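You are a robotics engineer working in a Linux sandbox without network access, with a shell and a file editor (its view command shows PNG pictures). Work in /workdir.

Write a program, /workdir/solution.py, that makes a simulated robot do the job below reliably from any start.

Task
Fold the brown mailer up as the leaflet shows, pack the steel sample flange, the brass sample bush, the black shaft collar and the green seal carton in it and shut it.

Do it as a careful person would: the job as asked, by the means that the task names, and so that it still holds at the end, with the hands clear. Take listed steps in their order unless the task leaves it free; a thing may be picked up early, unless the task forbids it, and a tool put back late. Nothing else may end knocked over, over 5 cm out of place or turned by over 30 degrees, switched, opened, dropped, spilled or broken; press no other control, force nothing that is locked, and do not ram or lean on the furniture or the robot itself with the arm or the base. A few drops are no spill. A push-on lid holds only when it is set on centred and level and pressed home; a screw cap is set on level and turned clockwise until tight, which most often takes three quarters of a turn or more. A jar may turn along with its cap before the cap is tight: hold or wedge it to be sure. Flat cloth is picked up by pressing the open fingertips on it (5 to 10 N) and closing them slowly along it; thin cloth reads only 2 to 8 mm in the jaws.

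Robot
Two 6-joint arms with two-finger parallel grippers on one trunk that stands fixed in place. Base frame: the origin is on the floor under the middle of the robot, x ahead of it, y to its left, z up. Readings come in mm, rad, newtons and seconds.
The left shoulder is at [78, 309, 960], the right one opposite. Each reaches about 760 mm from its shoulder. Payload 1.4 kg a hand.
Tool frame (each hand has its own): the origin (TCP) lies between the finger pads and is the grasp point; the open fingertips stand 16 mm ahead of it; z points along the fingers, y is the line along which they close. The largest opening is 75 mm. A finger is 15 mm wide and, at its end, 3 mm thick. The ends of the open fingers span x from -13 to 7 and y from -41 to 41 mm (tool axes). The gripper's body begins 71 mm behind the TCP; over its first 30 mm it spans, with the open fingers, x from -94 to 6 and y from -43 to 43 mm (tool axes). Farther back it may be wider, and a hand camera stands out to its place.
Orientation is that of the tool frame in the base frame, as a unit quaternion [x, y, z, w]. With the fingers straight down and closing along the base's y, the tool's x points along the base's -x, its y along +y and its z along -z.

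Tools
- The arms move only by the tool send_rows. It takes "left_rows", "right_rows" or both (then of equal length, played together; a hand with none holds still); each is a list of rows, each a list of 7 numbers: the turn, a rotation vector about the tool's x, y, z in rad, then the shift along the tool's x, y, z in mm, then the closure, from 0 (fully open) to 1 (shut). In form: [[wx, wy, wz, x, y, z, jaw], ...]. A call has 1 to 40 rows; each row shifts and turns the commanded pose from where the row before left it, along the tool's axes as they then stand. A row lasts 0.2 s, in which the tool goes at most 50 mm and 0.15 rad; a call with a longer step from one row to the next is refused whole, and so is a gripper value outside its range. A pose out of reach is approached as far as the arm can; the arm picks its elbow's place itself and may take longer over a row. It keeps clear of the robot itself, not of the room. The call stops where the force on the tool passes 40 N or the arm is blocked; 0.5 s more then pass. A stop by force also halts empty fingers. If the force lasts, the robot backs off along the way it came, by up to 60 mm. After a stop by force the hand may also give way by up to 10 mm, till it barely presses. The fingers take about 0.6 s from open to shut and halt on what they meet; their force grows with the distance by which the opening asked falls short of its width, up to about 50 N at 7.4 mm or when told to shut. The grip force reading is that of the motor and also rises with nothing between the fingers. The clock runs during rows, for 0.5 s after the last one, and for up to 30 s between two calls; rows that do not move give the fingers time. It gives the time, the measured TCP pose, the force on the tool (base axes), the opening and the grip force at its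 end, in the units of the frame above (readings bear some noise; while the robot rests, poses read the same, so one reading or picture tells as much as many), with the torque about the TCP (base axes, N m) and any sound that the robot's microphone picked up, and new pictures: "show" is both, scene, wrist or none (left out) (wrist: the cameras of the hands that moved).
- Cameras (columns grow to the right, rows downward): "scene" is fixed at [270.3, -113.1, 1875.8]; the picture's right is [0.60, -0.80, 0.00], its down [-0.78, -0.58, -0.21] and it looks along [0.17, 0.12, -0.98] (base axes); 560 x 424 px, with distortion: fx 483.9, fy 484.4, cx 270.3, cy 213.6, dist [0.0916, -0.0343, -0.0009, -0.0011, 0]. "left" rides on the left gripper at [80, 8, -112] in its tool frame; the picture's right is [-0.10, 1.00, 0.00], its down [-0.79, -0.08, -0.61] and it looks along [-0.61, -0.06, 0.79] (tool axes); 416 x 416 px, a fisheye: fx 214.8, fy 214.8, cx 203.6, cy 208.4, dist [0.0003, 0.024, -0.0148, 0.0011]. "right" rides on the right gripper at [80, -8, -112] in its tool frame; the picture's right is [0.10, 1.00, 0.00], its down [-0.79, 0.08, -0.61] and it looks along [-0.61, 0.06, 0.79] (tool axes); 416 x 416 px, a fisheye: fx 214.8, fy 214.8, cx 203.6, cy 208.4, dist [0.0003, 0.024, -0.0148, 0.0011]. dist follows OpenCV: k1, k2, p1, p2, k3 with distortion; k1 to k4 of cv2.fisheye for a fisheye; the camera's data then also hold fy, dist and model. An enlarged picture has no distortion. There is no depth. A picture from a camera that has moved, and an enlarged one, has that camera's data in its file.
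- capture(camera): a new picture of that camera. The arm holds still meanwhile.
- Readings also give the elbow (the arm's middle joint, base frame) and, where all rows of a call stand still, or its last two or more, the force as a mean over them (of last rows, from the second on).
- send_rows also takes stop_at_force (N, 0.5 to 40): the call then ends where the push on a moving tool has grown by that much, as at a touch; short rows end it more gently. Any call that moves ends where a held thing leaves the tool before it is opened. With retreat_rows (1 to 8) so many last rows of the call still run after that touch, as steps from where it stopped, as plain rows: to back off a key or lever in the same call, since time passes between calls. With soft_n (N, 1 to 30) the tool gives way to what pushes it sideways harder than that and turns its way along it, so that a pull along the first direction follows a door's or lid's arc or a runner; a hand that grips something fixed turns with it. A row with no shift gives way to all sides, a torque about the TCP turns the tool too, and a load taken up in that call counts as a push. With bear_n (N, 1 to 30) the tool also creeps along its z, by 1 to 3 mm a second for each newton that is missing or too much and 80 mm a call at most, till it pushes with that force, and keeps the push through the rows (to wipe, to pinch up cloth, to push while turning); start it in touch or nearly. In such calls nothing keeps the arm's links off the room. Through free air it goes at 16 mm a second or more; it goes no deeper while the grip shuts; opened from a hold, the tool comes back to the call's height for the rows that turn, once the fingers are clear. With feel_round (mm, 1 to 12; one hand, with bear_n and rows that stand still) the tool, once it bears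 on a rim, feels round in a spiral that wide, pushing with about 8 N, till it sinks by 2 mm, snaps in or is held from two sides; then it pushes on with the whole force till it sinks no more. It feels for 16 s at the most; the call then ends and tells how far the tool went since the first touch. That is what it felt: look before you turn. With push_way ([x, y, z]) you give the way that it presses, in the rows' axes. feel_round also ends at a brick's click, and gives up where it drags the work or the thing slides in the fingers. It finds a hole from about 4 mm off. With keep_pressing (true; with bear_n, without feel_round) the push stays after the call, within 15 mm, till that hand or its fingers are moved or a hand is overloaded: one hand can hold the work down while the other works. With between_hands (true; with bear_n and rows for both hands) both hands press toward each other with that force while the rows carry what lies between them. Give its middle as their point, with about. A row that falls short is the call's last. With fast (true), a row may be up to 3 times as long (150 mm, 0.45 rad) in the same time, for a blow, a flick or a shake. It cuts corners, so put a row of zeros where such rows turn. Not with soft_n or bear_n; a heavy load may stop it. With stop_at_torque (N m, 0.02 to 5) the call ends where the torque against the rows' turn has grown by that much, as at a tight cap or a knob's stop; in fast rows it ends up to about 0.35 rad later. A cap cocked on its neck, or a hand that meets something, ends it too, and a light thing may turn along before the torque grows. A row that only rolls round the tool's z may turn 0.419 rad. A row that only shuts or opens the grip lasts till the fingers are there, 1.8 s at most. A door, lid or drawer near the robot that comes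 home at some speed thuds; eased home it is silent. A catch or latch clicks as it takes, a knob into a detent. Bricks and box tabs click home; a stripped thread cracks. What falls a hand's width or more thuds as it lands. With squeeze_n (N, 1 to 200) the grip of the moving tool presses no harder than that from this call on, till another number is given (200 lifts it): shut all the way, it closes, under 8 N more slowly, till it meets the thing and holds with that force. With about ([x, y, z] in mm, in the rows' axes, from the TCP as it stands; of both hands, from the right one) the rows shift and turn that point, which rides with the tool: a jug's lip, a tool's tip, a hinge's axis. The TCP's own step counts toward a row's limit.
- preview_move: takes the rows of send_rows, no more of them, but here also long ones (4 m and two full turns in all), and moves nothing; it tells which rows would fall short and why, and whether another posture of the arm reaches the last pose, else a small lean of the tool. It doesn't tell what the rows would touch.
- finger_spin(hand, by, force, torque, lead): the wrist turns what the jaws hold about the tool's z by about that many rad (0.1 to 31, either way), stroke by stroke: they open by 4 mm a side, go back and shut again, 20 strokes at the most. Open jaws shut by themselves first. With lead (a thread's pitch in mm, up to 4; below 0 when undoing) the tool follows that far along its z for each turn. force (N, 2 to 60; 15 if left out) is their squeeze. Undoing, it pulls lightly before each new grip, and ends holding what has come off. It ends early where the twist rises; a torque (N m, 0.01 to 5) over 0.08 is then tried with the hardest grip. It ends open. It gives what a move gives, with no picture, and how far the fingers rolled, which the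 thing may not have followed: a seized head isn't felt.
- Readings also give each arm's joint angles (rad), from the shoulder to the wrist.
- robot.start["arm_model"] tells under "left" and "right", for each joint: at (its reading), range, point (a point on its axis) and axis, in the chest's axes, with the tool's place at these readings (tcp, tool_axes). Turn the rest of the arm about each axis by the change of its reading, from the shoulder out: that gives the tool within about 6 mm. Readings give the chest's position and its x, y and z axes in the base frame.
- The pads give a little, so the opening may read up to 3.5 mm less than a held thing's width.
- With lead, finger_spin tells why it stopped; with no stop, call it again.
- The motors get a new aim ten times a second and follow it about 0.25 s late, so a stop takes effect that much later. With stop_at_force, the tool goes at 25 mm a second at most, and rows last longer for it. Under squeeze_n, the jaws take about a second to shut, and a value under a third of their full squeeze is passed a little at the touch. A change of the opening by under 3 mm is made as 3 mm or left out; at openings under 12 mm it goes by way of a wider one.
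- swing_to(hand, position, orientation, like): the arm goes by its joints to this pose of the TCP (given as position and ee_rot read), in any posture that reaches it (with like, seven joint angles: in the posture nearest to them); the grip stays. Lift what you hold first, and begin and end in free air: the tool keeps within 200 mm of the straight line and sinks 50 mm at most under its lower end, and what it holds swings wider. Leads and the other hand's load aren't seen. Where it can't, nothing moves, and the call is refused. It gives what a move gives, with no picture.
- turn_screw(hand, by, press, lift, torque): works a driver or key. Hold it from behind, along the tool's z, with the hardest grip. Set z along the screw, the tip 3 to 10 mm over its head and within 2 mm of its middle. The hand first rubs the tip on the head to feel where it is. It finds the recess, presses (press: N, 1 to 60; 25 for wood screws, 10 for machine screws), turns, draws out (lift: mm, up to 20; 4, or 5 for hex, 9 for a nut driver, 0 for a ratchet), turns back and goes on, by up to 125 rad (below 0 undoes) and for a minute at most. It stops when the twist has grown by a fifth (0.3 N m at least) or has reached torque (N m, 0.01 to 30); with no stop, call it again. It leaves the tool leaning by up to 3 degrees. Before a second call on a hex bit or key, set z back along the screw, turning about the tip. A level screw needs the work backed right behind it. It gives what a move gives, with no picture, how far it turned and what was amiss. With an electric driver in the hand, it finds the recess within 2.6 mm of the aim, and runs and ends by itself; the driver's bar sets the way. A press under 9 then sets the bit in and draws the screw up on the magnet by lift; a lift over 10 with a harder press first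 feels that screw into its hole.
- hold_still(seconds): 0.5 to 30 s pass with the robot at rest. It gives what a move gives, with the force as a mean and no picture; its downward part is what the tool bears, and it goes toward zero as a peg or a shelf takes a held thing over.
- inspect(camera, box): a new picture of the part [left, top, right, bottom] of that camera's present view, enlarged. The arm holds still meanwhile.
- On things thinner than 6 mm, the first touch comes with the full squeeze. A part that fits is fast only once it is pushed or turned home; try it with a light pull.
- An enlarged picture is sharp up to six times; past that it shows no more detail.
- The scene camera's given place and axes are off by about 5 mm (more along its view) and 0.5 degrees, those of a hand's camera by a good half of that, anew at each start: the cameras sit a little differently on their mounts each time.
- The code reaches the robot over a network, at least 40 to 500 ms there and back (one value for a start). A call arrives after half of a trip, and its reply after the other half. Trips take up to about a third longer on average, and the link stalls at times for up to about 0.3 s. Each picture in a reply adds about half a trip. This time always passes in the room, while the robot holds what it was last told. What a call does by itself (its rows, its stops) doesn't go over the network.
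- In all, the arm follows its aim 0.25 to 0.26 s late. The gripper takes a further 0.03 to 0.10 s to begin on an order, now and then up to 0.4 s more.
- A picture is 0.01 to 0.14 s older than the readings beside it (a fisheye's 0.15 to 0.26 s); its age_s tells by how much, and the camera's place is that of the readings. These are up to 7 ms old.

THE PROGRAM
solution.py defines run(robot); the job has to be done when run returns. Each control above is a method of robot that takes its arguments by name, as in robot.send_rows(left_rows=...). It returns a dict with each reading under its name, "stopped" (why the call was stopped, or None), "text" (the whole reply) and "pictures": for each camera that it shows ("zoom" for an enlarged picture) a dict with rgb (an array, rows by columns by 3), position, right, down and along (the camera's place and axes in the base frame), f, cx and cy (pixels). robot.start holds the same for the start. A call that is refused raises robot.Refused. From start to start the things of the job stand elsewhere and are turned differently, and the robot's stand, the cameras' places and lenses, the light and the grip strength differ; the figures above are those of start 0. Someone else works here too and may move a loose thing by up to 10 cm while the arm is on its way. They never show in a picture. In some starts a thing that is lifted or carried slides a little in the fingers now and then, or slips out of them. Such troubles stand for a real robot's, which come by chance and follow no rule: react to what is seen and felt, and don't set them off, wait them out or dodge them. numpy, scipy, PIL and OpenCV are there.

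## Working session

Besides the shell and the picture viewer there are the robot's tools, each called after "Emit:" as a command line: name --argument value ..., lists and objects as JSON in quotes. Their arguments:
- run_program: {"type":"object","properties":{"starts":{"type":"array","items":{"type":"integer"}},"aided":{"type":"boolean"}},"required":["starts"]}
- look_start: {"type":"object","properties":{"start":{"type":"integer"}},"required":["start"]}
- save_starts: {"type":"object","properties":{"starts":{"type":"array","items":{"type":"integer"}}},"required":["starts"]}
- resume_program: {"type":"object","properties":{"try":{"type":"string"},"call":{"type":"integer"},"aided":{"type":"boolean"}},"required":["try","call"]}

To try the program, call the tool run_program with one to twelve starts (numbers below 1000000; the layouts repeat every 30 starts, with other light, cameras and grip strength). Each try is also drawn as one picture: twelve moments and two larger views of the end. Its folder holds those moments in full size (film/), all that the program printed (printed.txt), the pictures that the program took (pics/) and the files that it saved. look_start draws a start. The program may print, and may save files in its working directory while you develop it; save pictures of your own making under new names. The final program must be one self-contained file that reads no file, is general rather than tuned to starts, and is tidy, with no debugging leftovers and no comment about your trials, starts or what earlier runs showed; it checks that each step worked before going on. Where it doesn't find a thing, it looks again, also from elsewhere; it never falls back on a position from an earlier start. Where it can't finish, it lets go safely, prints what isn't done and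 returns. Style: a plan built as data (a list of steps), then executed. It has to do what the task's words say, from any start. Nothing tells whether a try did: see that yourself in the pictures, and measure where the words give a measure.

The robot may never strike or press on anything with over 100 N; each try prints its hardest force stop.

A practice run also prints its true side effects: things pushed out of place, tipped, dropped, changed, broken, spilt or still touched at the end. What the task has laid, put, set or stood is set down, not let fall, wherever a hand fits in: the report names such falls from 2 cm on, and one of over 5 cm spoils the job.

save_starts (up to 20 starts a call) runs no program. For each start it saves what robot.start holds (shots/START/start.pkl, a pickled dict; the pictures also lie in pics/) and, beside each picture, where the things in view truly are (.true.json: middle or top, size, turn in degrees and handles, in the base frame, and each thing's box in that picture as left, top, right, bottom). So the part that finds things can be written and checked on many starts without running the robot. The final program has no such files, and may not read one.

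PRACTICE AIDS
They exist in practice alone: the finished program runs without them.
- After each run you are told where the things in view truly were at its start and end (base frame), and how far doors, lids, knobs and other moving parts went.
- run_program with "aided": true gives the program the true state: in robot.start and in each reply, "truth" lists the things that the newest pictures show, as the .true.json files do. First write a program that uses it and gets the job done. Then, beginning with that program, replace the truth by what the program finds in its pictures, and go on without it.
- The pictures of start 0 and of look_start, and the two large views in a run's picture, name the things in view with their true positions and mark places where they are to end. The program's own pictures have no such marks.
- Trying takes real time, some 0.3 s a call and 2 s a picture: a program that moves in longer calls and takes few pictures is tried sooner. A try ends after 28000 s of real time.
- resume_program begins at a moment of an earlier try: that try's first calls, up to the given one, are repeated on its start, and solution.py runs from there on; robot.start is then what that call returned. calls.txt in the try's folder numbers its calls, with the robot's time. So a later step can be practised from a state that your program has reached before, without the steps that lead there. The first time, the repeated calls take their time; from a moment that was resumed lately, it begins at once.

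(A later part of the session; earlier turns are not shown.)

```bash
cd /workdir; wc -l src/*.py dev/*.py | tail -50; cat src/a_geometry.py src/c_motion.py
```

```text
    17 dev/fing.py
    17 dev/fit.py
    23 dev/gaps.py
    61 dev/geo.py
    13 dev/guard.py
   119 dev/hooks.py
    39 dev/lib.py
     7 dev/lp.py
    84 dev/ops.py
   152 dev/ops2.py
    21 dev/packmap.py
    45 dev/packopt.py
    17 dev/parts.py
    15 dev/reach.py
    21 dev/rect.py
    61 dev/see.py
    15 dev/sheet.py
    29 dev/stiff.py
    22 dev/t1.py
    10 dev/t10.py
    14 dev/t11.py
    19 dev/t12.py
     7 dev/t13.py
     8 dev/t14.py
     6 dev/t15.py
    10 dev/t16.py
    12 dev/t17.py
    13 dev/t18.py
    11 dev/t19.py
    17 dev/t2.py
    11 dev/t20.py
     8 dev/t21.py
    10 dev/t22.py
    12 dev/t23.py
    11 dev/t24.py
    19 dev/t25.py
    21 dev/t3.py
    21 dev/t4.py
    15 dev/t5.py
    27 dev/t6.py
    14 dev/t7.py
    31 dev/t8.py
    25 dev/t9.py
    18 dev/top.py
    20 dev/ts.py
     2 dev/u1.py
     2 dev/u2.py
     2 dev/u3.py
    21 dev/v.py
  3117 total
"""Folds the brown mailer as its leaflet shows, packs the four samples in it and shuts it.

Lengths are in mm, forces in N and angles in degrees, except for joint angles (rad).
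The mailer's own axes are u (along its length), v (toward the lid) and z (up from the table).
"""
import re
from collections import namedtuple

import cv2
import numpy as np
from scipy.ndimage import map_coordinates
from scipy.spatial.transform import Rotation

# ---------------------------------------------------------------- geometry

X, Y, Z = np.eye(3)
TABLE = 720.0


class Trouble(Exception):
    """A step did not work out."""


def vec(*v):
    return np.array(v[0] if len(v) == 1 else v, float)


def norm(v):
    return float(np.linalg.norm(v))


def unit(v):
    return vec(v) / norm(v)


def sind(a):
    return np.sin(np.radians(a))


def cosd(a):
    return np.cos(np.radians(a))


def wrap(a):
    return (a + 180) % 360 - 180


def turn_by(w):
    """The matrix of a rotation vector (rad)."""
    x, y, z = w
    a = (x * x + y * y + z * z) ** .5 + 1e-12
    k = np.array([[0, -z, y], [z, 0, -x], [-y, x, 0]]) / a
    return np.eye(3) + np.sin(a) * k + (1 - np.cos(a)) * k @ k


def turn_of(R):
    """The rotation vector (rad) of a matrix."""
    return Rotation.from_matrix(R).as_rotvec()


def rot(axis, degrees):
    return turn_by(unit(axis) * np.radians(degrees))


def axes(z, x):
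    """Axes with the given z, and x as near to the given one as can be."""
    z = unit(z)
    x = unit(vec(x) - z * (vec(x) @ z))
    return np.column_stack([x, np.cross(z, x), z])


class Frame:
    """A place on the table, and a turn about the vertical."""

    def __init__(self, centre, yaw, z=TABLE):
        self.o, self.yaw, self.R = vec(centre[0], centre[1], z), yaw, rot(Z, yaw)

    def point(self, *p):
        return self.o + vec(*p) @ self.R.T

    def way(self, *v):
        return vec(*v) @ self.R.T

    def local(self, p):
        return (vec(p) - self.o) @ self.R

    def hand(self, to_u, to_v, camera):
        """Tool axes: fingers down, but pointing so many degrees to +u and +v; the camera at that bearing."""
        z = unit((np.tan(np.radians(to_u)), np.tan(np.radians(to_v)), -1))
        lean = turn_by(np.cross(-Z, z) * np.arccos(-z[2]) / (np.hypot(*z[:2]) + 1e-12))
        return self.R @ lean @ axes(-Z, (cosd(camera), sind(camera), 0))


WORLD = Frame((0, 0), 0, 0)

# ---------------------------------------------------------------- the mailer

Panel = namedtuple('Panel', 'parent crease axis outline')


def side_panels(s, side):
    def mirrored(*points):
        return vec([(s * u, v) for u, v in points])
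    ear = mirrored((90, 54.7), (133, 54.7), (137, 58.5), (137, 91.3), (112.5, 105.5), (90, 106.8))
    axis = (0, -s, 0)
    return {
        side + ' front ear': Panel('front', (s * 90, 0), axis, ear * (1, -1)),
        side + ' back ear': Panel('back', (s * 90, 0), axis, ear),
        side + ' outer': Panel('base', (s * 93.2, 0), axis,
                               mirrored((93.2, -52.7), (151.2, -52.7), (151.2, 52.7), (93.2, 52.7))),
        side + ' top': Panel(side + ' outer', (s * 151.2, 0), axis,
                             mirrored((151.2, -48.5), (158.1, -48.5), (158.1, 48.5), (151.2, 48.5))),
        side + ' inner': Panel(side + ' top', (s * 158.1, 0), axis,
                               mirrored((158.1, -48.5), (213, -45.6), (213, 45.6), (158.1, 48.5))),
        side + ' wing': Panel('lid', (s * 82.2, 0), axis,
                              mirrored((82.2, 111.5), (98, 114.5), (112, 123), (123, 136), (130.5, 153),
                                       (130.5, 184.5), (82.2, 201.5)))}


SIDE = {1: 'right', -1: 'left'}
PANELS = {
    'base': Panel(None, None, None, vec((-93.2, -51.5), (93.2, -51.5), (93.2, 51.5), (-93.2, 51.5))),
    'front': Panel('base', (0, -51.5), (-1, 0, 0), vec((-90, -51.5), (-90, -109), (90, -109), (90, -51.5))),
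    'back': Panel('base', (0, 51.5), (1, 0, 0), vec((-90, 51.5), (90, 51.5), (90, 109.5), (-90, 109.5))),
    'lid': Panel('back', (0, 109.5), (1, 0, 0), vec((-82.2, 109.5), (82.2, 109.5), (82.2, 209), (-82.2, 209))),
    'flap': Panel('lid', (0, 209), (1, 0, 0), vec((-77.3, 209), (77.3, 209), (77.3, 243), (72, 255), (60, 260.5),
                                                  (-60, 260.5), (-72, 255), (-77.3, 243))),
    **side_panels(1, 'right'), **side_panels(-1, 'left')}


def folded(folds):
    """Each panel's turn and shift from the flat blank, with the creases at these angles."""
    placed = {'base': (np.eye(3), np.zeros(3))}
    for name, panel in PANELS.items():
        if panel.parent:
            R, t = placed[panel.parent]
            r, c = rot(panel.axis, folds.get(name, 0)), vec(*panel.crease, 1.5)
            placed[name] = R @ r, t + R @ (c - r @ c)
    return placed


def on_panel(name, point, folds):
    """Where a point of the flat blank gets to, and the panel's axes there."""
    R, t = folded(folds)[name]
    return R @ vec(point) + t, R


def crease_moment(length, angle):
    """N mm that it takes to bend a crease of that length so far."""
    return length * np.clip(angle / 13, 0, 1) * (1.1 + .003 * angle)


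# ---------------------------------------------------------------- the arms

TCP, TIP = vec(0, 0, 0), vec(0, 0, 16)
STIFFNESS = vec(80, 80, 80, 10, 10, 10)                                   # N m / rad
FRICTION = vec((4, 13, 8, 12, 9, 8), (-4, -17, -11, -10, -8, -8)) / 1000  # rad, going up and going down
BACKLASH = np.radians((.15, .07, .05, .07, .06, .06))
# An arm's flaws: joint zeros (degrees), shift of its base, shift and turn of its camera on the mount.
FLAW_SPREAD = vec(1, .8, .8, 5, 2.5, 2.5, 25, 15, 10, 3, 3, 3, .3, .3, .3)


def jaw_for(opening):
    return 1 - opening / 75


def finger(R, toward, opening):
    """The inner corner, in tool axes, of the fingertip that lies toward that side."""
    return vec(0, np.sign(R[:, 1] @ toward) * opening / 2, 16)


class Aim:
    """A waypoint: the tool's point `at` goes to p, turned R, and pushes with `force`. None keeps what was."""

    def __init__(self, p=None, R=None, opening=None, force=(0, 0, 0), at=TIP):
        self.p, self.R, self.opening, self.force, self.at = p, R, opening, vec(force), at


class Arm:
    """One arm: its kinematics, how it is truly built, and what it was last told."""

    def __init__(self, name, start):
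        model, chest = start['arm_model'][name], vec(start['chest position'])
        self.name, self.joints = name, [i for i, axis in enumerate(model['axis']) if norm(axis) > .5]
        self.zero, self.range, self.points = [vec(model[k])[self.joints] for k in ('at', 'range', 'point')]
        self.points = self.points + chest
        self.axes = vec([unit(model['axis'][i]) for i in self.joints])
        self.tool = vec(model['tcp']) + chest, Rotation.from_matrix(vec(model['tool_axes']).T).as_matrix()
        self.flaws, self.way, self.aim, self.steady = np.zeros(15), np.zeros(6), Aim(), np.zeros(3)
        self.read(start)
        self.restart()

    def nominal(self, q):
        """TCP, tool axes, and the joints' points and axes, as the readings have them."""
        R, t, points, turns = np.eye(3), np.zeros(3), [], []
        for axis, point, angle in zip(self.axes, self.points, q - self.zero):
            points.append(R @ point + t)
            turns.append(R @ axis)
            r = turn_by(axis * angle)
            R, t = R @ r, t + R @ (point - r @ point)
        return R @ self.tool[0] + t, R @ self.tool[1], vec(points), vec(turns)

    def true(self, q, at=TCP, flaws=None):
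        """Where that point of the tool truly is, the tool's axes, and the Jacobian of both."""
        flaws = self.flaws if flaws is None else flaws
        p, R, points, turns = self.nominal(q + np.radians(flaws[:6]))
        p = p + R @ at
        return p + flaws[6:9], R, np.vstack([np.cross(turns, p - points).T, turns.T])

    def solve(self, p, R, at=TCP, seed=vec(.4, .6, 1.6, .7, 1.55, 0), flaws=None):
        """Joint angles for a pose, and the miss in mm and degrees. At a joint's limit the turn gives way."""
        q, low, high = seed.copy(), self.range[:, 0] + .05, self.range[:, 1] - .05
        for _ in range(40):
            here, turned, J = self.true(q, at, flaws)
            miss = np.r_[p - here, 40 * turn_of(R @ turned.T)]
            J[3:] *= 40
            d = np.linalg.solve(J.T @ J + 4 * np.eye(6), J.T @ miss)
            J[:, (q <= low) & (d < 0) | (q >= high) & (d > 0)] = 0
            d = np.linalg.solve(J.T @ J + 4 * np.eye(6), J.T @ miss)
            q = np.clip(q + d * min(1, .3 / (np.abs(d).max() + 1e-9)), low, high)
            if np.abs(d).max() < 2e-5:
                break
        return q, norm(miss[:3]), np.degrees(norm(miss[3:]) / 40)

    def slack(self, q):
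        """How far the joints stay from their limits."""
        return np.minimum(q - self.range[:, 0], self.range[:, 1] - q).min()

    def read(self, reply):
        self.reading = vec(reply[self.name + '_position']), Rotation.from_quat(reply[self.name + '_ee_rot']).as_matrix()
        self.q = vec(reply[self.name + '_joint angles'])[self.joints]
        self.force, self.opening = vec(reply[self.name + '_ft_force']), reply[self.name + '_opening']

    def restart(self):
        """Takes up the pose at which the arm stands; what it is told to hold is then known only roughly."""
        self.told, self.goal, self.doubt = self.reading, self.q - BACKLASH * self.way, 1.
        p, R, _ = self.true(self.goal, self.aim.at)
        self.aim = Aim(p, R, self.opening if self.aim.opening is None else self.aim.opening, at=self.aim.at)

    def settle(self):
        """In free air, what is left of the miss is an error in the pose thought to be commanded."""
        p, R = self.nominal(self.goal + BACKLASH * self.way)[:2]
        self.told = (self.told[0] + self.doubt * (self.reading[0] - p),
                     turn_by(self.doubt * turn_of(self.reading[1] @ R.T)) @ self.told[1])
        self.doubt = max(.2, self.doubt / (1 + self.doubt))

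    def place(self, at=None):
        """Where a point of the tool has got to."""
        return self.true(self.q - BACKLASH * self.way, self.aim.at if at is None else at)[0]

    def give(self, way):
        """mm per newton by which the aimed point yields along that direction."""
        lever = self.true(self.goal, self.aim.at)[2][:3].T @ way
        return (lever * lever / STIFFNESS).sum() / 1000

    def command(self, q, aim):
        """The pose to ask for so that the soft joints get to q, against their friction and the aim's force."""
        self.way, self.goal = np.where(np.abs(q - self.goal) > 3e-4, np.sign(q - self.goal), self.way), q
        torque = self.true(q, aim.at)[2][:3].T @ aim.force / 1000
        q = q + torque / STIFFNESS + np.abs(self.way) * np.where(self.way > 0, *FRICTION) + BACKLASH * self.way
        return (*self.nominal(np.clip(q, self.range[:, 0] + .02, self.range[:, 1] - .02))[:2], jaw_for(aim.opening))

    def camera_pose(self, q, mount, flaws):
        p, R, _ = self.true(q, mount + flaws[9:12], flaws)
        return p, R @ turn_by(np.radians(flaws[12:]))

    def camera(self, picture):
        """The hand's picture, with the posture, mount and tool axes that it was taken with."""
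        cam, (p, R) = with_colours(picture), self.reading
        return self.corrected({**cam, 'q': self.q - BACKLASH * self.way, 'mount': (cam['position'] - p) @ R, 'axes': R,
                               'load': norm(self.aim.force)})

    def corrected(self, cam):
        """The camera where it truly was."""
        place, turned = self.camera_pose(cam['q'], cam['mount'], self.flaws)
        return moved_camera(cam, place - cam['position'], turned @ cam['axes'].T)

    def camera_slope(self, q, mount):
        """How the camera's place and turn change with each flaw."""
        p, R = self.camera_pose(q, mount, self.flaws)
        poses = [self.camera_pose(q, mount, self.flaws + .05 * e) for e in np.eye(15)]
        return vec([np.r_[a - p, np.degrees(turn_of(b @ R.T))] for a, b in poses]).T / .05

    def learn(self, sights):
        """Fits the flaws to sights (posture, mount, place, axes, covariance). Gives each sight's misfit."""
        for attempt in range(6):
            info, pull, misfits = np.diag(FLAW_SPREAD ** -2), -self.flaws / FLAW_SPREAD ** 2, []
            for q, mount, p, R, cover in sights:
                place, turned = self.camera_pose(q, mount, self.flaws)
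                miss, slope = np.r_[p - place, np.degrees(turn_of(R @ turned.T))], self.camera_slope(q, mount)
                weight = np.linalg.inv(cover + np.diag([.5] * 3 + [.03] * 3))
                misfits.append(miss @ weight @ miss / 6)
                weight /= 1 + misfits[-1] / 2 * (attempt > 1)
                info, pull = info + slope.T @ weight @ slope, pull + slope.T @ weight @ miss
            self.flaws = self.flaws + np.linalg.solve(info, pull)
        return vec(misfits)


class Hands:
    """Both arms, moved by waypoints in true coordinates. Side +1 is the right arm, -1 the left."""

    def __init__(self, robot):
        self.robot, self.heard = robot, ''
        self.arm = {s: Arm(name, robot.start) for s, name in SIDE.items()}

    def go(self, paths, step=30, hold=0, **options):
        """Takes each hand of {side: aims} through its aims along straight lines, both in step."""
        paths = {s: aims if isinstance(aims, list) else [aims] for s, aims in paths.items()}
        poses = {s: [] for s in paths}
        for i in range(max(map(len, paths.values()))):
            legs, count = {}, 1
            for s, aims in paths.items():
                new, old = aims[min(i, len(aims) - 1)], self.arm[s].aim
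                begin = old.p + old.R @ (new.at - old.at)
                new = Aim(begin if new.p is None else new.p, old.R if new.R is None else new.R,
                          old.opening if new.opening is None else new.opening, new.force, new.at)
                legs[s] = begin, old, new, turn_of(new.R @ old.R.T)
                count = max(count, norm(new.p - begin) / step, norm(legs[s][3]) / .11, norm(new.force - old.force) / 4)
            count = int(np.ceil(count))
            for s, (begin, old, new, turn) in legs.items():
                arm = self.arm[s]
                for t in np.arange(1, count + 1) / count:
                    aim = Aim(begin + t * (new.p - begin), turn_by(turn * t) @ old.R,
                              old.opening + t * (new.opening - old.opening), old.force + t * (new.force - old.force), new.at)
                    poses[s].append(arm.command(arm.solve(aim.p, aim.R, aim.at, arm.goal)[0], aim))
                arm.aim = new
        self.send(poses, hold, **options)

    def swing(self, aims, hold=1, **options):
        """Takes each hand of {side: aim} through free air by its joints."""
        ends = {s: self.arm[s].solve(aim.p, aim.R, aim.at)[0] for s, aim in aims.items()}
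        count = 1 + int(max(np.abs((q - self.arm[s].goal) * (1.2, 1.2, 1.2, 1, 1, 1)).max() for s, q in ends.items()) / .1)
        poses = {}
        for s, aim in aims.items():
            arm = self.arm[s]
            arm.aim = Aim(aim.p, aim.R, arm.aim.opening if aim.opening is None else aim.opening, at=aim.at)
            poses[s] = [arm.command(q, arm.aim) for q in np.linspace(arm.goal, ends[s], count + 1)[1:]]
        self.send(poses, hold, **options)
        for s in aims:
            self.arm[s].settle()

    def rows(self, poses):
        """Rows through the poses, and for each row the pose that it heads for."""
        rows, heads, here = {s: [] for s in poses}, [], {s: self.arm[s].told for s in poses}
        for i, goals in enumerate(zip(*poses.values())):
            goals = dict(zip(poses, goals))
            turns = {s: turn_of(here[s][1].T @ goals[s][1]) for s in poses}
            count = 1 + int(max(max(norm(goals[s][0] - here[s][0]) / 49, norm(turns[s]) / .148) for s in poses))
            heads += [i] * count
            for s, (p, R, jaw) in goals.items():
                for k in range(count):
                    shift = (p - here[s][0]) / count @ here[s][1] @ turn_by(turns[s] * k / count)
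                    rows[s].append(np.r_[turns[s] / count, shift, np.clip(jaw, 0, 1)].round(6).tolist())
                here[s] = p, R
        return rows, heads

    def send(self, poses, hold, carrying=False, **options):
        """Plays the poses. Card that slides in the fingers stops a call; unless carrying, the move then goes on."""
        poses = {s: path + path[-1:] * hold for s, path in poses.items()}
        for _ in range(5):
            held = {s: (*arm.told, jaw_for(arm.aim.opening)) for s, arm in self.arm.items()}
            rows, heads = self.rows(poses)
            for first in range(0, len(heads), 40):
                reply = self.robot.send_rows(**{SIDE[s] + '_rows': r[first:first + 40] for s, r in rows.items()}, **options)
                self.take(reply)
                if reply['stopped']:
                    break
            else:
                for s, path in poses.items():
                    self.arm[s].told = path[-1][:2]
                return
            if carrying or 'left the tool' not in reply['stopped']:
                break
            row = re.search(r'row (\d+)', reply['text'])
            done = heads[min(len(heads) - 1, first + int(row.group(1)) - 1)] if row else 0
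            left = heads[-1] + 1 - done
            poses = {s: poses[s][done:] if s in poses else [held[s]] * left for s in self.arm}
            for arm in self.arm.values():
                arm.told, arm.doubt = arm.reading, 1.
        for arm in self.arm.values():
            arm.restart()
        raise Trouble('a move was stopped: ' + reply['stopped'])

    def take(self, reply):
        self.heard += ''.join(re.findall(r'heard:.*', reply['text']))
        for arm in self.arm.values():
            arm.read(reply)

    def wait(self, seconds):
        self.take(self.robot.hold_still(seconds=seconds))

    def picture(self, s):
        return self.arm[s].camera(self.robot.capture(camera=SIDE[s])['pictures'][SIDE[s]])
```

```bash
cd /workdir; cat src/d_job.py src/e_fold.py
```

```text
# ---------------------------------------------------------------- what all steps share

FLAT_PLACE, WORK_PLACE = Frame((405, -45), 0), Frame((395, 0), -90)
# A waypoint of a push on card, and what the other hand does meanwhile.
Push = namedtuple('Push', 'aim way newtons other', defaults=[None])


def view(s, x=WORK_PLACE.o[0] - 20, y=0):
    """The open hand above its own side, its camera looking in at the mailer."""
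    return Aim(vec(x, y - s * 110, TABLE + 180), WORLD.hand(0, s * 25, -s * 90), 75)


def aside(s):
    """The open hand well out of the way, its camera looking over its side of the table."""
    return Aim(vec(400, -s * 380, TABLE + 210), WORLD.hand(25, 0, 180), 75)


class Job:
    """The hands, and what is known of the mailer and the samples."""

    def __init__(self, robot):
        self.robot, self.hands = robot, Hands(robot)
        self.arm, self.go, self.swing = self.hands.arm, self.hands.go, self.hands.swing
        self.box, self.folds, self.samples, self.packed = None, {}, {}, set()
        self.holds, self.grip = {1: None, -1: None}, None

    def look(self, doubtful={}, slip=10):
        """Measures the mailer's place and creases. Doubtful creases are given with the angles they should have."""
        cams, folds = [self.hands.picture(s) for s in SIDE], {**self.folds, **doubtful}
        fit = fit_mailer(cams, self.box, folds, doubtful, slip)
        elsewhere = better_place(cams, fit.box, folds)
        if elsewhere:
            other = fit_mailer(cams, elsewhere, folds, doubtful, 10)
            fit = max(fit, other, key=lambda f: f.edges)
        if fit.edges < 50:
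            raise Trouble('the mailer is not seen where it should be')
        self.box, self.folds = fit.box, fit.folds
        return fit.cams

    def need(self, name, least):
        if self.folds.get(name, 0) < least:
            raise Trouble('the %s panel stands at %.0f degrees only' % (name, self.folds.get(name, 0)))

    def brace(self, s, push):
        """The aim with which a holding hand bears a level push on the mailer."""
        return Aim(force=self.arm[s].steady - push * (1, 1, 0), at=self.arm[s].aim.at)

    def sweep(self, s, path, chunk, step=12, brace=0., settle=1):
        """Pushes card along a path, pushing more or less by the lag that is read after each chunk of it."""
        arm, extra = self.arm[s], 0
        chunks = [path[i:i + chunk] for i in range(0, len(path), chunk)]
        for i, part in enumerate(chunks + [path[-1:]] * settle):
            paths = {s: []}
            for aim, way, newtons, other in (Push(*push) for push in part):
                force = way * max(newtons + extra, 0)
                paths[s].append(Aim(aim.p + .3 * force, aim.R, aim.opening, aim.force + force, aim.at))
                if other or brace:
                    paths.setdefault(-s, []).append(other or self.brace(-s, brace * (aim.force + force)))
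            self.go(paths, step)
            if norm(arm.aim.p - arm.place()) > 24:
                raise Trouble('the card does not give way as it should')
            lag = (arm.aim.p - arm.place()) @ way
            extra += np.clip(.7 * lag / arm.give(way), -3, 3)
            if i >= len(chunks) - 1 and lag < 2.5:
                break

    def let_go(self, s):
        """Eases off, opens a little and draws the hand back along its fingers."""
        arm = self.arm[s]
        at, opening = arm.aim.at, min(75, arm.opening + 22)
        self.go({s: [Aim(arm.place(), at=at), Aim(opening=opening, at=at)]}, hold=2, squeeze_n=200)
        self.go({s: Aim(arm.aim.p - arm.aim.R[:, 2] * 75 + Z * 10, at=at)})
        self.holds[s] = None

    def stand_back(self, *sides):
        """Lifts the hands and takes them to where their cameras see the mailer."""
        self.go({s: Aim(vec(*self.arm[s].aim.p[:2], max(self.arm[s].aim.p[2], TABLE + 130)), at=self.arm[s].aim.at)
                 for s in sides}, 45)
        self.swing({s: view(s) for s in sides})

    def free_hands(self):
        for s in SIDE:
            if self.arm[s].place(TIP)[2] < TABLE + 150:
                self.let_go(s)
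        self.stand_back(1, -1)


# ---------------------------------------------------------------- getting ready

def search_blank(job, cams):
    fit = fit_outline(cams, find_blank(cams), {}, (20, 5), {}, (2, .3), (9, 5, 3))
    if fit.edges < 100:
        raise Trouble('the blank is not found')
    job.box = fit.box


def see_blank(job):
    """Finds the blank with the scene camera or, failing that, with the right hand's."""
    try:
        search_blank(job, [with_colours(job.robot.capture(camera='scene')['pictures']['scene'])])
    except Trouble:
        job.swing({1: view(1)})
        search_blank(job, [job.hands.picture(1)])
        job.swing({1: aside(1)})


def find_mailer(job):
    job.go({s: Aim(arm.aim.p + Z * max(0, TABLE + 200 - arm.aim.p[2])) for s, arm in job.arm.items()})
    job.swing({s: aside(s) for s in SIDE})
    see_blank(job)


def hand_points(arm, q):
    """The outermost points of a hand and its wrist."""
    p, R, joints, _ = arm.nominal(q)
    return np.vstack([p + vec((90, 0, -112), (-94, 0, -60), (0, 45, 16), (0, -45, 16), (-44, 0, -166)) @ R.T, joints[3]])


def in_free_air(arm, postures):
    points = np.vstack([hand_points(arm, q) for q in postures])
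    return points[:, 2].min() > TABLE + 65 and 215 < points[:, 0].min() and points[:, 0].max() < 600


def telling_postures(job, s, count):
    """Postures over the work place that see the blank and together tell most about the arm's flaws."""
    arm, rng, mount, options = job.arm[s], np.random.default_rng(count), vec(80, 0, -112), []
    for _ in range(4000):
        R = WORLD.hand(rng.uniform(-35, 50), s * rng.uniform(-30, 50), 180 + s * rng.uniform(-50, 120))
        p = vec(rng.uniform(320, 500), s * rng.uniform(-220, 40), TABLE + rng.uniform(90, 170))
        sight = job.box.point(0, 45, 0) - p - R @ mount
        if len(options) < 50 and norm(sight) < 380 and unit(sight) @ R @ (-.3, 0, .95) > .93:
            q, miss, lean = arm.solve(p, R)
            if miss + lean < .5 and arm.slack(q) > .15 and in_free_air(arm, [q]):
                options.append((q, arm.camera_slope(q, mount) * vec(1, 1, 1, 4, 4, 4)[:, None]))
    info, chosen = np.diag(FLAW_SPREAD ** -2), []
    while options and len(chosen) < count:
        q, slope = options.pop(int(np.argmax([np.linalg.slogdet(info + j.T @ j)[1] for _, j in options])))
        info = info + slope.T @ slope
        chosen.append(q)
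    return sorted(chosen, key=lambda q: abs(q[5] - min(c[5] for c in chosen)))


def sight_of_blank(job, cam, rough):
    fit = fit_outline([aimed_at_blank(cam, job.box) if rough else cam], job.box, {}, (.01, .01), {}, (10, 3),
                      (20, 14, 9, 5, 3, 3) if rough else (9, 5, 3, 3))
    return cam['q'], cam['mount'], fit.cams[0]['position'], fit.cams[0]['axes'], fit.cover[-6:, -6:]


def calibrate(job, s):
    """Learns how far the hand and its camera truly lie from the readings, by looking at the blank from all round."""
    arm, taken, sights = job.arm[s], [], []
    for q in telling_postures(job, s, 8):
        if not in_free_air(arm, np.linspace(arm.goal, q, 8)):
            job.swing({s: view(s)}, hold=0)
        job.swing({s: Aim(*arm.true(q, TIP)[:2], 75)}, hold=2)
        taken.append(job.hands.picture(s))
    job.swing({s: aside(s)})
    before = job.box
    see_blank(job)
    if norm(job.box.o - before.o) > 6 or abs(wrap(job.box.yaw - before.yaw)) > 2:
        raise Trouble('the blank has been moved')
    job.box, arm.flaws = before, np.zeros(15)
    for rough in (True, False):
        sights = [sight_of_blank(job, arm.corrected(cam), rough) for cam in taken]
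        misfits = arm.learn(sights)
    arm.aim = Aim(*arm.true(arm.goal, TIP)[:2], 75)
    if (misfits < 3).sum() < 6:
        raise Trouble('the pictures of the blank do not agree')


def drag(job, middle, turn):
    """Presses on the blank with both hands, takes its middle to that place and turns it."""
    start, press = job.box.point(0, 45, 3), 10
    near = -X * np.clip(start[0] - 470, 0, 45)
    above, stroke = {}, {}
    for s in SIDE:
        way = [start + (middle - start) * t + rot(Z, turn * (t - .5)) @ (near - Y * s * 95) for t in np.linspace(0, 1, 7)]
        turns = [WORLD.hand(np.interp(p[0], (360, 420, 500), (6, 12, 25)), s * 20, 180) for p in way]
        above[s] = Aim(way[0] + Z * 70, turns[0], 0)
        stroke[s] = [Aim(way[0] + Z * 8), Aim(way[0]), Aim(force=-Z * press)]
        stroke[s] += [Aim(b, R, force=(b - a) / max(norm(b - a), 3) * press * .65 - Z * press)
                      for a, b, R in zip(way, way[1:], turns[1:])]
        stroke[s].append(Aim(force=-Z * press))
    job.swing(above, hold=0)
    job.go({s: aims[0] for s, aims in stroke.items()})
    job.go({s: aims[1:] for s, aims in stroke.items()}, 10, hold=1)
    job.go({s: [Aim(arm.place(), force=-Z * 2), Aim(arm.place() + Z * 60)] for s, arm in job.arm.items()})


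def place_blank(job):
    """Drags the blank in front of the robot, the lid to the left: the long walls are then folded across the robot."""
    goal = FLAT_PLACE.point(0, 45, 3)
    for _ in range(9):
        job.swing({s: view(s) for s in SIDE})
        search_blank(job, [job.hands.picture(s) for s in SIDE])
        off, turn = norm(job.box.point(0, 45, 3) - goal), wrap(FLAT_PLACE.yaw - job.box.yaw)
        if off < 14 and abs(turn) < 5:
            return job.look()
        drag(job, goal, 0 if off > 45 else np.clip(1.15 * turn, -55, 55))
    raise Trouble('the blank does not follow the hands')


# ---------------------------------------------------------------- front and back wall

def hook_edge(job, s, edge, inward, R, push):
    """Sets a fingertip on the table behind an edge of the blank and leans it on that edge."""
    at, p = finger(R, -inward, 75), edge - inward * 7
    job.swing({s: Aim(p + Z * 70, R, 75, at=at)})
    job.go({s: Aim(p + Z * 14, at=at)})
    job.go({s: [Aim(p, at=at), Aim(force=-Z * 2, at=at)]}, 8)
    p = job.arm[s].place() + inward * 10
    aims = [Aim(p, force=inward * f - Z * (3 - i / 2), at=at) for i, f in enumerate(np.linspace(3, push, 4)[1:])]
    job.go({s: aims, -s: job.brace(-s, inward * push / 2)}, 3, hold=1)
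    return at, job.arm[s].place() - edge


def wall_push(job, name, u, height, angle):
    """A point on the outside of the front or back wall at that angle, and the way to push there."""
    side = 1 if name == 'back' else -1
    p, R = on_panel(name, (u, side * (51.5 + height), -2.5), {name: angle})
    return job.box.point(p), job.box.way(R[:, 2])


def bend_wall(job, s, name, u, rest, leans):
    """Pushes a wall from the angle at which it rests far past upright, so that it springs back to upright."""
    path = []
    for a in np.linspace(rest, 142, 12):
        p, way = wall_push(job, name, u, 43, a)
        R = job.box.hand(11, s * np.interp(a, (95, 155), leans), 180)
        path.append((Aim(p, R), way, crease_moment(180, a) / 45 * np.clip((a - rest + 8) / (13 + .7 * rest), 0, 1)))
    job.sweep(s, path, 4, brace=.5)


def ease_wall(job, s, name):
    """Follows a bent wall as it springs back, and leaves it."""
    u, v, z = job.box.local(job.arm[s].place())
    height, aims = np.hypot(-s * v - 51.5, z), []
    for a in (130, 110, 90, 65):
        p, way = wall_push(job, name, u, height, a)
        aims.append(Aim(p, force=way * max(a - 80, 0) / 14))
    job.go({s: aims + [Aim(job.box.point(u, -s * 185, 85))]}, 15)


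def lift_front(job, u):
    """Hooks the front wall's edge and lifts it. Tells whether the finger stayed on the edge."""
    box, aims = job.box, []
    at, off = hook_edge(job, 1, box.point(u, -109, 0), box.way(Y), box.hand(5, 10, 180), 11)
    for a in np.arange(8, 65, 8):
        p, R = on_panel('front', vec(u, -109, 0) + off @ box.R, {'front': a})
        way = box.way(R[:, 2]) * crease_moment(180, a) / 43
        aims.append(Aim(box.point(p) + .3 * way, force=box.way(R[:, 1]) * 11 + way, at=at))
    job.go({1: aims, -1: [job.brace(-1, aim.force / 2) for aim in aims]}, 8)
    p = job.arm[1].place()
    job.go({1: [Aim(p, at=at), Aim(p + box.way(0, -45, 10), at=at)], -1: job.brace(-1, Z)})
    return box.local(p)[1] < -55


def fold_front(job):
    """The left hand holds the blank; the right lifts the front wall, bends it over and stays on it."""
    box, u = job.box, 25
    spot = box.point(u, 32, 3)
    job.swing({-1: Aim(spot + Z * 80, box.hand(10, -38, 180), 0)})
    job.go({-1: Aim(spot + Z * 11)})
    job.arm[-1].steady = -Z * 18
    job.go({-1: [Aim(spot), job.brace(-1, Z)]}, 8)
    if job.folds.get('front', 0) < 15:
        any(lift_front(job, u) for _ in range(3))
    job.swing({1: Aim(box.point(u, -150, 60), box.hand(11, 55, 180), 0)})
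    job.go({1: Aim(box.point(u, -128, 12))})
    job.go({1: [Aim(box.point(u, -118, 4)), Aim(box.point(u, -103, 4))]}, 8)
    bend_wall(job, 1, 'front', u, 18, (55, 45))
    p = job.arm[-1].place()
    job.arm[1].steady = job.box.way(0, 4.5, -15)
    job.go({1: Aim(job.arm[1].place(), force=job.arm[1].steady), -1: [Aim(p), Aim(p + Z * 50)]})
    job.go({-1: Aim(job.box.point(10, 200, 90))})
    job.look({'front': 142, 'right front ear': -15, 'left front ear': -15})
    job.need('front', 125)


def lift_lid(job, u):
    """Hooks the flap's edge and lifts it, which leaves the lid standing a little off the table."""
    box = job.box
    at, off = hook_edge(job, -1, box.point(u, 260.5, 0), -box.way(Y), box.hand(5, -10, 180), 6.5)
    path = []
    for a in np.linspace(0, 26, 9)[1:]:
        k = min(1, a / 15)
        p = on_panel('flap', (u, 260.5, 0), {'back': a, 'lid': 14 * k, 'flap': 6 * k})[0]
        way = unit(vec(u, 51.5, 1.5) - p)
        path.append((Aim(box.point(p) + off, force=box.way(way) * 6.5, at=at), box.way(np.cross(way, X)), 1.2 * k))
    job.sweep(-1, path, 4, brace=.5, settle=0)
    p = job.arm[-1].place()
    job.go({-1: [Aim(p, at=at), Aim(p + box.way(0, 70, 10), at=at)]}, 20)
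    job.go({-1: Aim(box.point(u, 300, 70), box.hand(11, -55, 180), 0)})
    job.look({'back': 3, 'lid': 12, 'flap': 0})


def fold_back(job):
    """The left hand gets under the lid by its flap, raises the back wall with it and bends that over too."""
    u, tries = 10, 0
    while on_panel('flap', (0, 260, 0), job.folds)[0][2] < 18:
        if tries == 3:
            raise Trouble('the lid does not come off the table')
        lift_lid(job, u)
        tries += 1
    box = job.box
    job.go({-1: Aim(box.point(u, 300, 70), box.hand(11, -55, 180), 0)})

    def round_crease(a, radius):
        return box.point(u, 51.5 + radius * cosd(a), 1.5 + radius * sind(a))
    job.go({-1: [Aim(box.point(u, 285, 12)), Aim(round_crease(3, 174))]}, 20)
    job.sweep(-1, [(Aim(round_crease(a, 176)), box.way(0, -sind(a), cosd(a)), crease_moment(180, .72 * a) / 176)
                   for a in np.arange(14, 113, 14)], 4, 25, brace=.5, settle=0)
    job.go({-1: [Aim(round_crease(a, 180)) for a in (95, 75, 55, 35)]
            + [Aim(round_crease(22, 190)), Aim(box.point(u, 130, 26))]}, 25)
    bend_wall(job, -1, 'back', u, 40, (55, 40))
    job.go({-1: Aim(wall_push(job, 'back', u, 43, 149)[0], force=box.way(0, -6, -16))}, hold=2)
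    job.hands.wait(15)
    ease_wall(job, -1, 'back')
    ease_wall(job, 1, 'front')
    job.swing({s: view(s, y=-s * 40) for s in SIDE})
    job.folds.update({name: -8 for name in PANELS if 'ear' in name})
    job.look({'front': 85, 'back': 80, 'lid': 0}, 25)
    job.need('front', 80)
    job.need('back', 65)


# ---------------------------------------------------------------- holding the mailer

def astride(box, name, point, folds, lean, back=0., **aim):
    """A hand with a finger on either face of an upright panel, leaning outward, drawn back by so much."""
    s, up = np.sign(point)
    p, R = on_panel(name, (*point, 1.5), folds)
    R = box.R @ R @ axes((-s * sind(lean), -up * cosd(lean), 0), (s, 0, 0))
    return Aim(box.point(p) - R[:, 2] * back, R, at=TCP, **aim)


def front_grip(box, s, lean, back=0., **aim):
    return astride(box, 'front', (s * 53, -85.5), {'front': 88}, lean, back, **aim)


def pinch(job, s, what, thickness=(.8, 6)):
    job.go({s: Aim(opening=0, at=job.arm[s].aim.at)}, hold=2, squeeze_n=200)
    if not thickness[0] < job.arm[s].opening < thickness[1]:
        raise Trouble('the %s is not in the fingers' % what)
    job.holds[s] = what


def hold_front(job, s, lean=28):
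    """Holds the mailer down by its front wall with this hand."""
    if job.holds[s] != 'front wall' or job.arm[s].opening < .8:
        job.free_hands()
        job.look({'front': job.folds['front']})
        job.swing({s: front_grip(Frame(job.box.o, job.box.yaw, TABLE + 35), s, lean, 50, opening=30)})
        job.go({s: front_grip(job.box, s, lean, 50)})
        job.go({s: front_grip(job.box, s, lean)}, 15)
        pinch(job, s, 'front wall')
    job.go({s: front_grip(job.box, s, lean, force=-Z * 14)})
    job.look({'front': 88})


def turn_mailer(job):
    """Takes the mailer by its front wall and turns that toward the robot."""
    if job.holds[-1] != 'front wall':
        job.swing({1: aside(1)})
        job.go({-1: [Aim(job.box.point(-145, 170, 150), job.box.hand(10, -20, 110), 30), Aim(job.box.point(-145, 0, 150)),
                     Aim(job.box.point(-110, -55, 130), job.box.hand(15, -10, 130))]})
        job.go({-1: [front_grip(Frame(job.box.o, job.box.yaw, TABLE + 30), -1, 28, 50), front_grip(job.box, -1, 28, 50)]})
        job.go({-1: front_grip(job.box, -1, 28)}, 15)
        pinch(job, -1, 'front wall')
    for _ in range(3):
        box = job.box
        shift, turn = WORK_PLACE.o - box.o, wrap(WORK_PLACE.yaw - box.yaw)
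        if norm(shift) < 10 and abs(turn) < 4:
            return
        way = [Frame(box.o + shift * t, box.yaw + turn * t, TABLE + 2 * (t < 1)) for t in np.linspace(0, 1, 10)[1:]]
        job.go({-1: [front_grip(place, -1, 28) for place in way]}, hold=2)
        job.swing({1: view(1)})
        job.box = WORK_PLACE
        job.look(slip=20)
    raise Trouble('the mailer does not follow the hand')


# ---------------------------------------------------------------- ears and side walls

def fold_ear(job, s, wall):
    """Pushes an ear round with the shut fingers, far past square. The back wall sways meanwhile; the hand passes its wing."""
    box, name, side = job.box, '%s %s ear' % (SIDE[s], wall), 1 if wall == 'back' else -1

    def hand(a):
        if wall == 'front':
            return box.hand(-s * 50, 0, 90 - s * 90)
        inward, backward, camera = [np.interp(a, (15, 30, 45, 60, 75, 90, 110, 130, 155), x) for x in (
            (60, 60, 60, 60, 57, 52, 45, 35, 25), (0, 10, 28, 42, 48, 52, 55, 56, 54), (0, 4, 12, 20, 30, 35, 25, 10, 5))]
        return box.hand(-s * inward, backward, 270 - s * camera)

    def spot(a, off=0.):
        out, up = (np.interp(a, (50, 100), (33, 29)), np.interp(a, (60, 100, 150), (17, 20, 16))) if wall == 'back' else (
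            29, np.interp(a, (90, 148), (22, 16)))
        back = np.interp(a, (0, 15, 40, 80, 116, 153), (84, 94, 94, 88, 76, 64))
        p, R = on_panel(name, (s * (90 + out), side * (51.5 + up), -3.5 - off), {'front': 88, 'back': back, name: a})
        return box.point(p), box.way(R[:, 2])
    p = spot(-12, 15)[0]
    job.swing({s: Aim(p + box.way(s * 55, 4 * side, 50), hand(0), 0)})
    job.go({s: [Aim(p + box.way(s * 30, 4 * side, 5)), Aim(p)]}, 20)
    job.sweep(s, [(Aim(spot(a)[0], hand(a)), spot(a)[1], .8 * crease_moment(52, a) / 30) for a in np.linspace(-6, 160, 12)], 3)
    job.hands.wait(4)
    job.go({s: [Aim(spot(a)[0], hand(a + 15), force=spot(a)[1] * (a - 80) / 45) for a in (130, 110)]
            + [Aim(spot(88, 6)[0], hand(100)), Aim(spot(88, 30)[0] + box.way(0, -side * 12, 22))]}, 15)
    job.folds[name] = 82


def fold_ears(job, s):
    hold_front(job, -s)
    for wall in ('back', 'front'):
        fold_ear(job, s, wall)
    job.stand_back(s)
    job.look({'back': 66})


def roll_point(job, s, outer, top, inner, along, v=0., off=-3.5):
    """A point outside the inner wall with the side folded so; the way to push there, and the way along the wall."""
    side = SIDE[s]
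    folds = {side + ' outer': outer, side + ' top': top, side + ' inner': inner}
    p, R = on_panel(side + ' inner', (s * (158.1 + along), v, off), folds)
    return job.box.point(p), job.box.way(R[:, 2]), job.box.way(s * R[:, 0])


def raise_side(job, s):
    """The holding hand tips the mailer; the other gets under this side and pushes it up."""
    hold_front(job, -s, 14)
    box, side, held, v = job.box, SIDE[s], job.arm[-s].aim, -15
    tip, pivot = box.R @ rot(Y, -s * 9) @ box.R.T, box.point(-s * 93, 0, 0)
    job.swing({s: Aim(box.point(s * 250, v, 60), box.hand(-s * 54, 0, 270), 0)})
    job.go({-s: Aim(pivot + tip @ (held.p - pivot), tip @ held.R, at=TCP), s: Aim(box.point(s * 240, v, 16))})
    job.go({s: [Aim(box.point(s * 225, v, 9)), Aim(box.point(s * 194, v, 9))]}, 15)
    job.go({-s: [Aim(held.p, held.R, at=TCP), held]})
    path = []
    for outer in np.linspace(12, 90, 8):
        p, way, _ = roll_point(job, s, outer, min(outer / 2, 12), 5, 35, v)
        path.append((Aim(p), way, crease_moment(105, outer) / 100))
    job.sweep(s, path, 4, 18)
    job.go({s: [Aim(roll_point(job, s, outer, 8, 2, 35, v)[0]) for outer in (70, 50, 30)]
            + [Aim(box.point(s * 235, v, 70))]}, 20)
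    job.stand_back(s)
    job.folds.update({side + ' top': 4, side + ' inner': 0, side + ' front ear': 84, side + ' back ear': 80})
    job.look({side + ' outer': 45, 'back': job.folds['back']})
    job.need(side + ' outer', 32)


def wing_grip(box, s, back, lid, off=0., **aim):
    R = box.hand(-s * 50, -min(15, 90 - back - lid), 90 - s * 90)
    p, inward = on_panel('lid', (s * 70, 166, 1.5), {'back': back, 'lid': lid})[0], box.way(-s * 42, 0, 0)
    return Aim(box.point(p) - R[:, 2] * off, R, at=inward @ R, **aim)


def hold_wing(job, s):
    """Takes the lid by a wing, and by that holds the back wall upright and the mailer down."""
    if job.holds[s] != 'wing':
        job.free_hands()
        job.look({'back': job.folds['back']})
        box, back, lid = job.box, job.folds['back'], job.folds['lid']
        job.swing({s: wing_grip(box, s, back, lid, 70, opening=50)})
        job.go({s: wing_grip(box, s, back, lid)}, 20)
        pinch(job, s, 'wing')
        job.go({s: [wing_grip(box, s, a, b, force=box.way(0, -f, -n))
                    for a, b, f, n in ((back, lid, 0, 8), ((back + 91) / 2, -3, 1, 10), (91, -7, 2, 13))]}, 10, hold=2)
    job.look({'back': 89, 'lid': 0})
    job.need('back', 82)


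def roll_hand(job, s, lean):
    return job.box.hand(-s * lean, 27, 270)


def lock_tab(job, s):
    """Draws the inner wall down, by rocking the fingers and by sliding them, till its tab clicks into the slot."""
    arm = job.arm[s]
    job.go({s: Aim(arm.place(), opening=0)}, hold=2, squeeze_n=200)
    job.go({s: Aim(arm.aim.p, roll_hand(job, s, -8), force=-Z * 10)}, hold=2)
    for squeeze, push in ((8, 19), (11, 27), (14, 34)):
        if 'click' not in job.hands.heard:
            job.go({s: Aim(arm.place(), roll_hand(job, s, -2))}, hold=3, squeeze_n=squeeze)
            job.go({s: Aim(force=-Z * push)}, hold=3)
    job.go({s: Aim(arm.place(), roll_hand(job, s, 0), force=-Z * 12)}, hold=2, squeeze_n=200)
    return 'click' in job.hands.heard


def roll_side(job, s):
    """Rolls the inner wall over the ears with one finger, pinches it to the outer wall and locks it."""
    side, arm, v = SIDE[s], job.arm[s], -16
    if job.folds[side + ' outer'] > 84:
        return
    if job.holds[-s] != 'side wall':
        hold_wing(job, -s)
    box, inward, job.hands.heard = job.box, job.box.way(-s, 0, 0), ''

    def lean_on(which, p, lean, opening, force=(0, 0, 0)):
        R = roll_hand(job, s, lean)
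        return Aim(p, R, opening, force, finger(R, which * inward, opening))
    job.swing({s: lean_on(1, box.point(s * 225, v, 125), 40, 75)})
    job.go({s: [lean_on(1, box.point(s * 205, v, 70), 40, 75), lean_on(1, box.point(s * 175, v, 62), 40, 75)]})
    path = []
    for outer, top, inner, opening, lean in ((48, 4, 0, 75, 40), (64, 6, 2, 75, 28), (80, 9, 4, 75, 20), (90, 20, 6, 75, 20),
                                             (90, 35, 9, 75, 24), (90, 48, 12, 75, 28), (90, 60, 24, 75, 32),
                                             (90, 68, 36, 70, 35), (90, 72, 43, 66, 36), (90, 75, 48, 62, 36)):
        p, way, along = roll_point(job, s, outer, top, inner, 32, v, -2)
        push = crease_moment(97, top) / 48
        path.append((lean_on(1, p, lean, opening, along * push * .6 * (inner > 20)), way, push))
    job.sweep(s, path, 2, settle=0)
    job.go({s: lean_on(1, arm.aim.p, 36, 45, arm.aim.force)})
    p = arm.place(finger(arm.aim.R, -inward, 45))
    job.go({s: [lean_on(-1, p, 29, 38, -Z * 2), lean_on(-1, p, 20, 32, -Z * 2)]})
    p = box.point(s * 89.8, v + 3, 20)
    for _ in range(3):
        job.go({s: Aim(p + inward * 9, roll_hand(job, s, -2), 28)}, 6)
        job.go({s: [Aim(p + inward * 6, roll_hand(job, s, 0), 22), Aim(p + inward * 3, roll_hand(job, s, 5), 16),
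                    Aim(p, roll_hand(job, s, 9), 8)]}, 3, hold=2, squeeze_n=200)
        if arm.opening < 12:
            break
    job.go({s: Aim(p, roll_hand(job, s, 2))})
    if not lock_tab(job, s):
        raise Trouble('the tab has not clicked')
    job.holds[s] = 'side wall'
    job.folds.update({side + ' outer': 90, side + ' top': 82, side + ' inner': 98, side + ' front ear': 90,
                      side + ' back ear': 90, 'front': 88, 'back': 89})
    job.let_go(-s)
    job.stand_back(-s)
    job.look()
```

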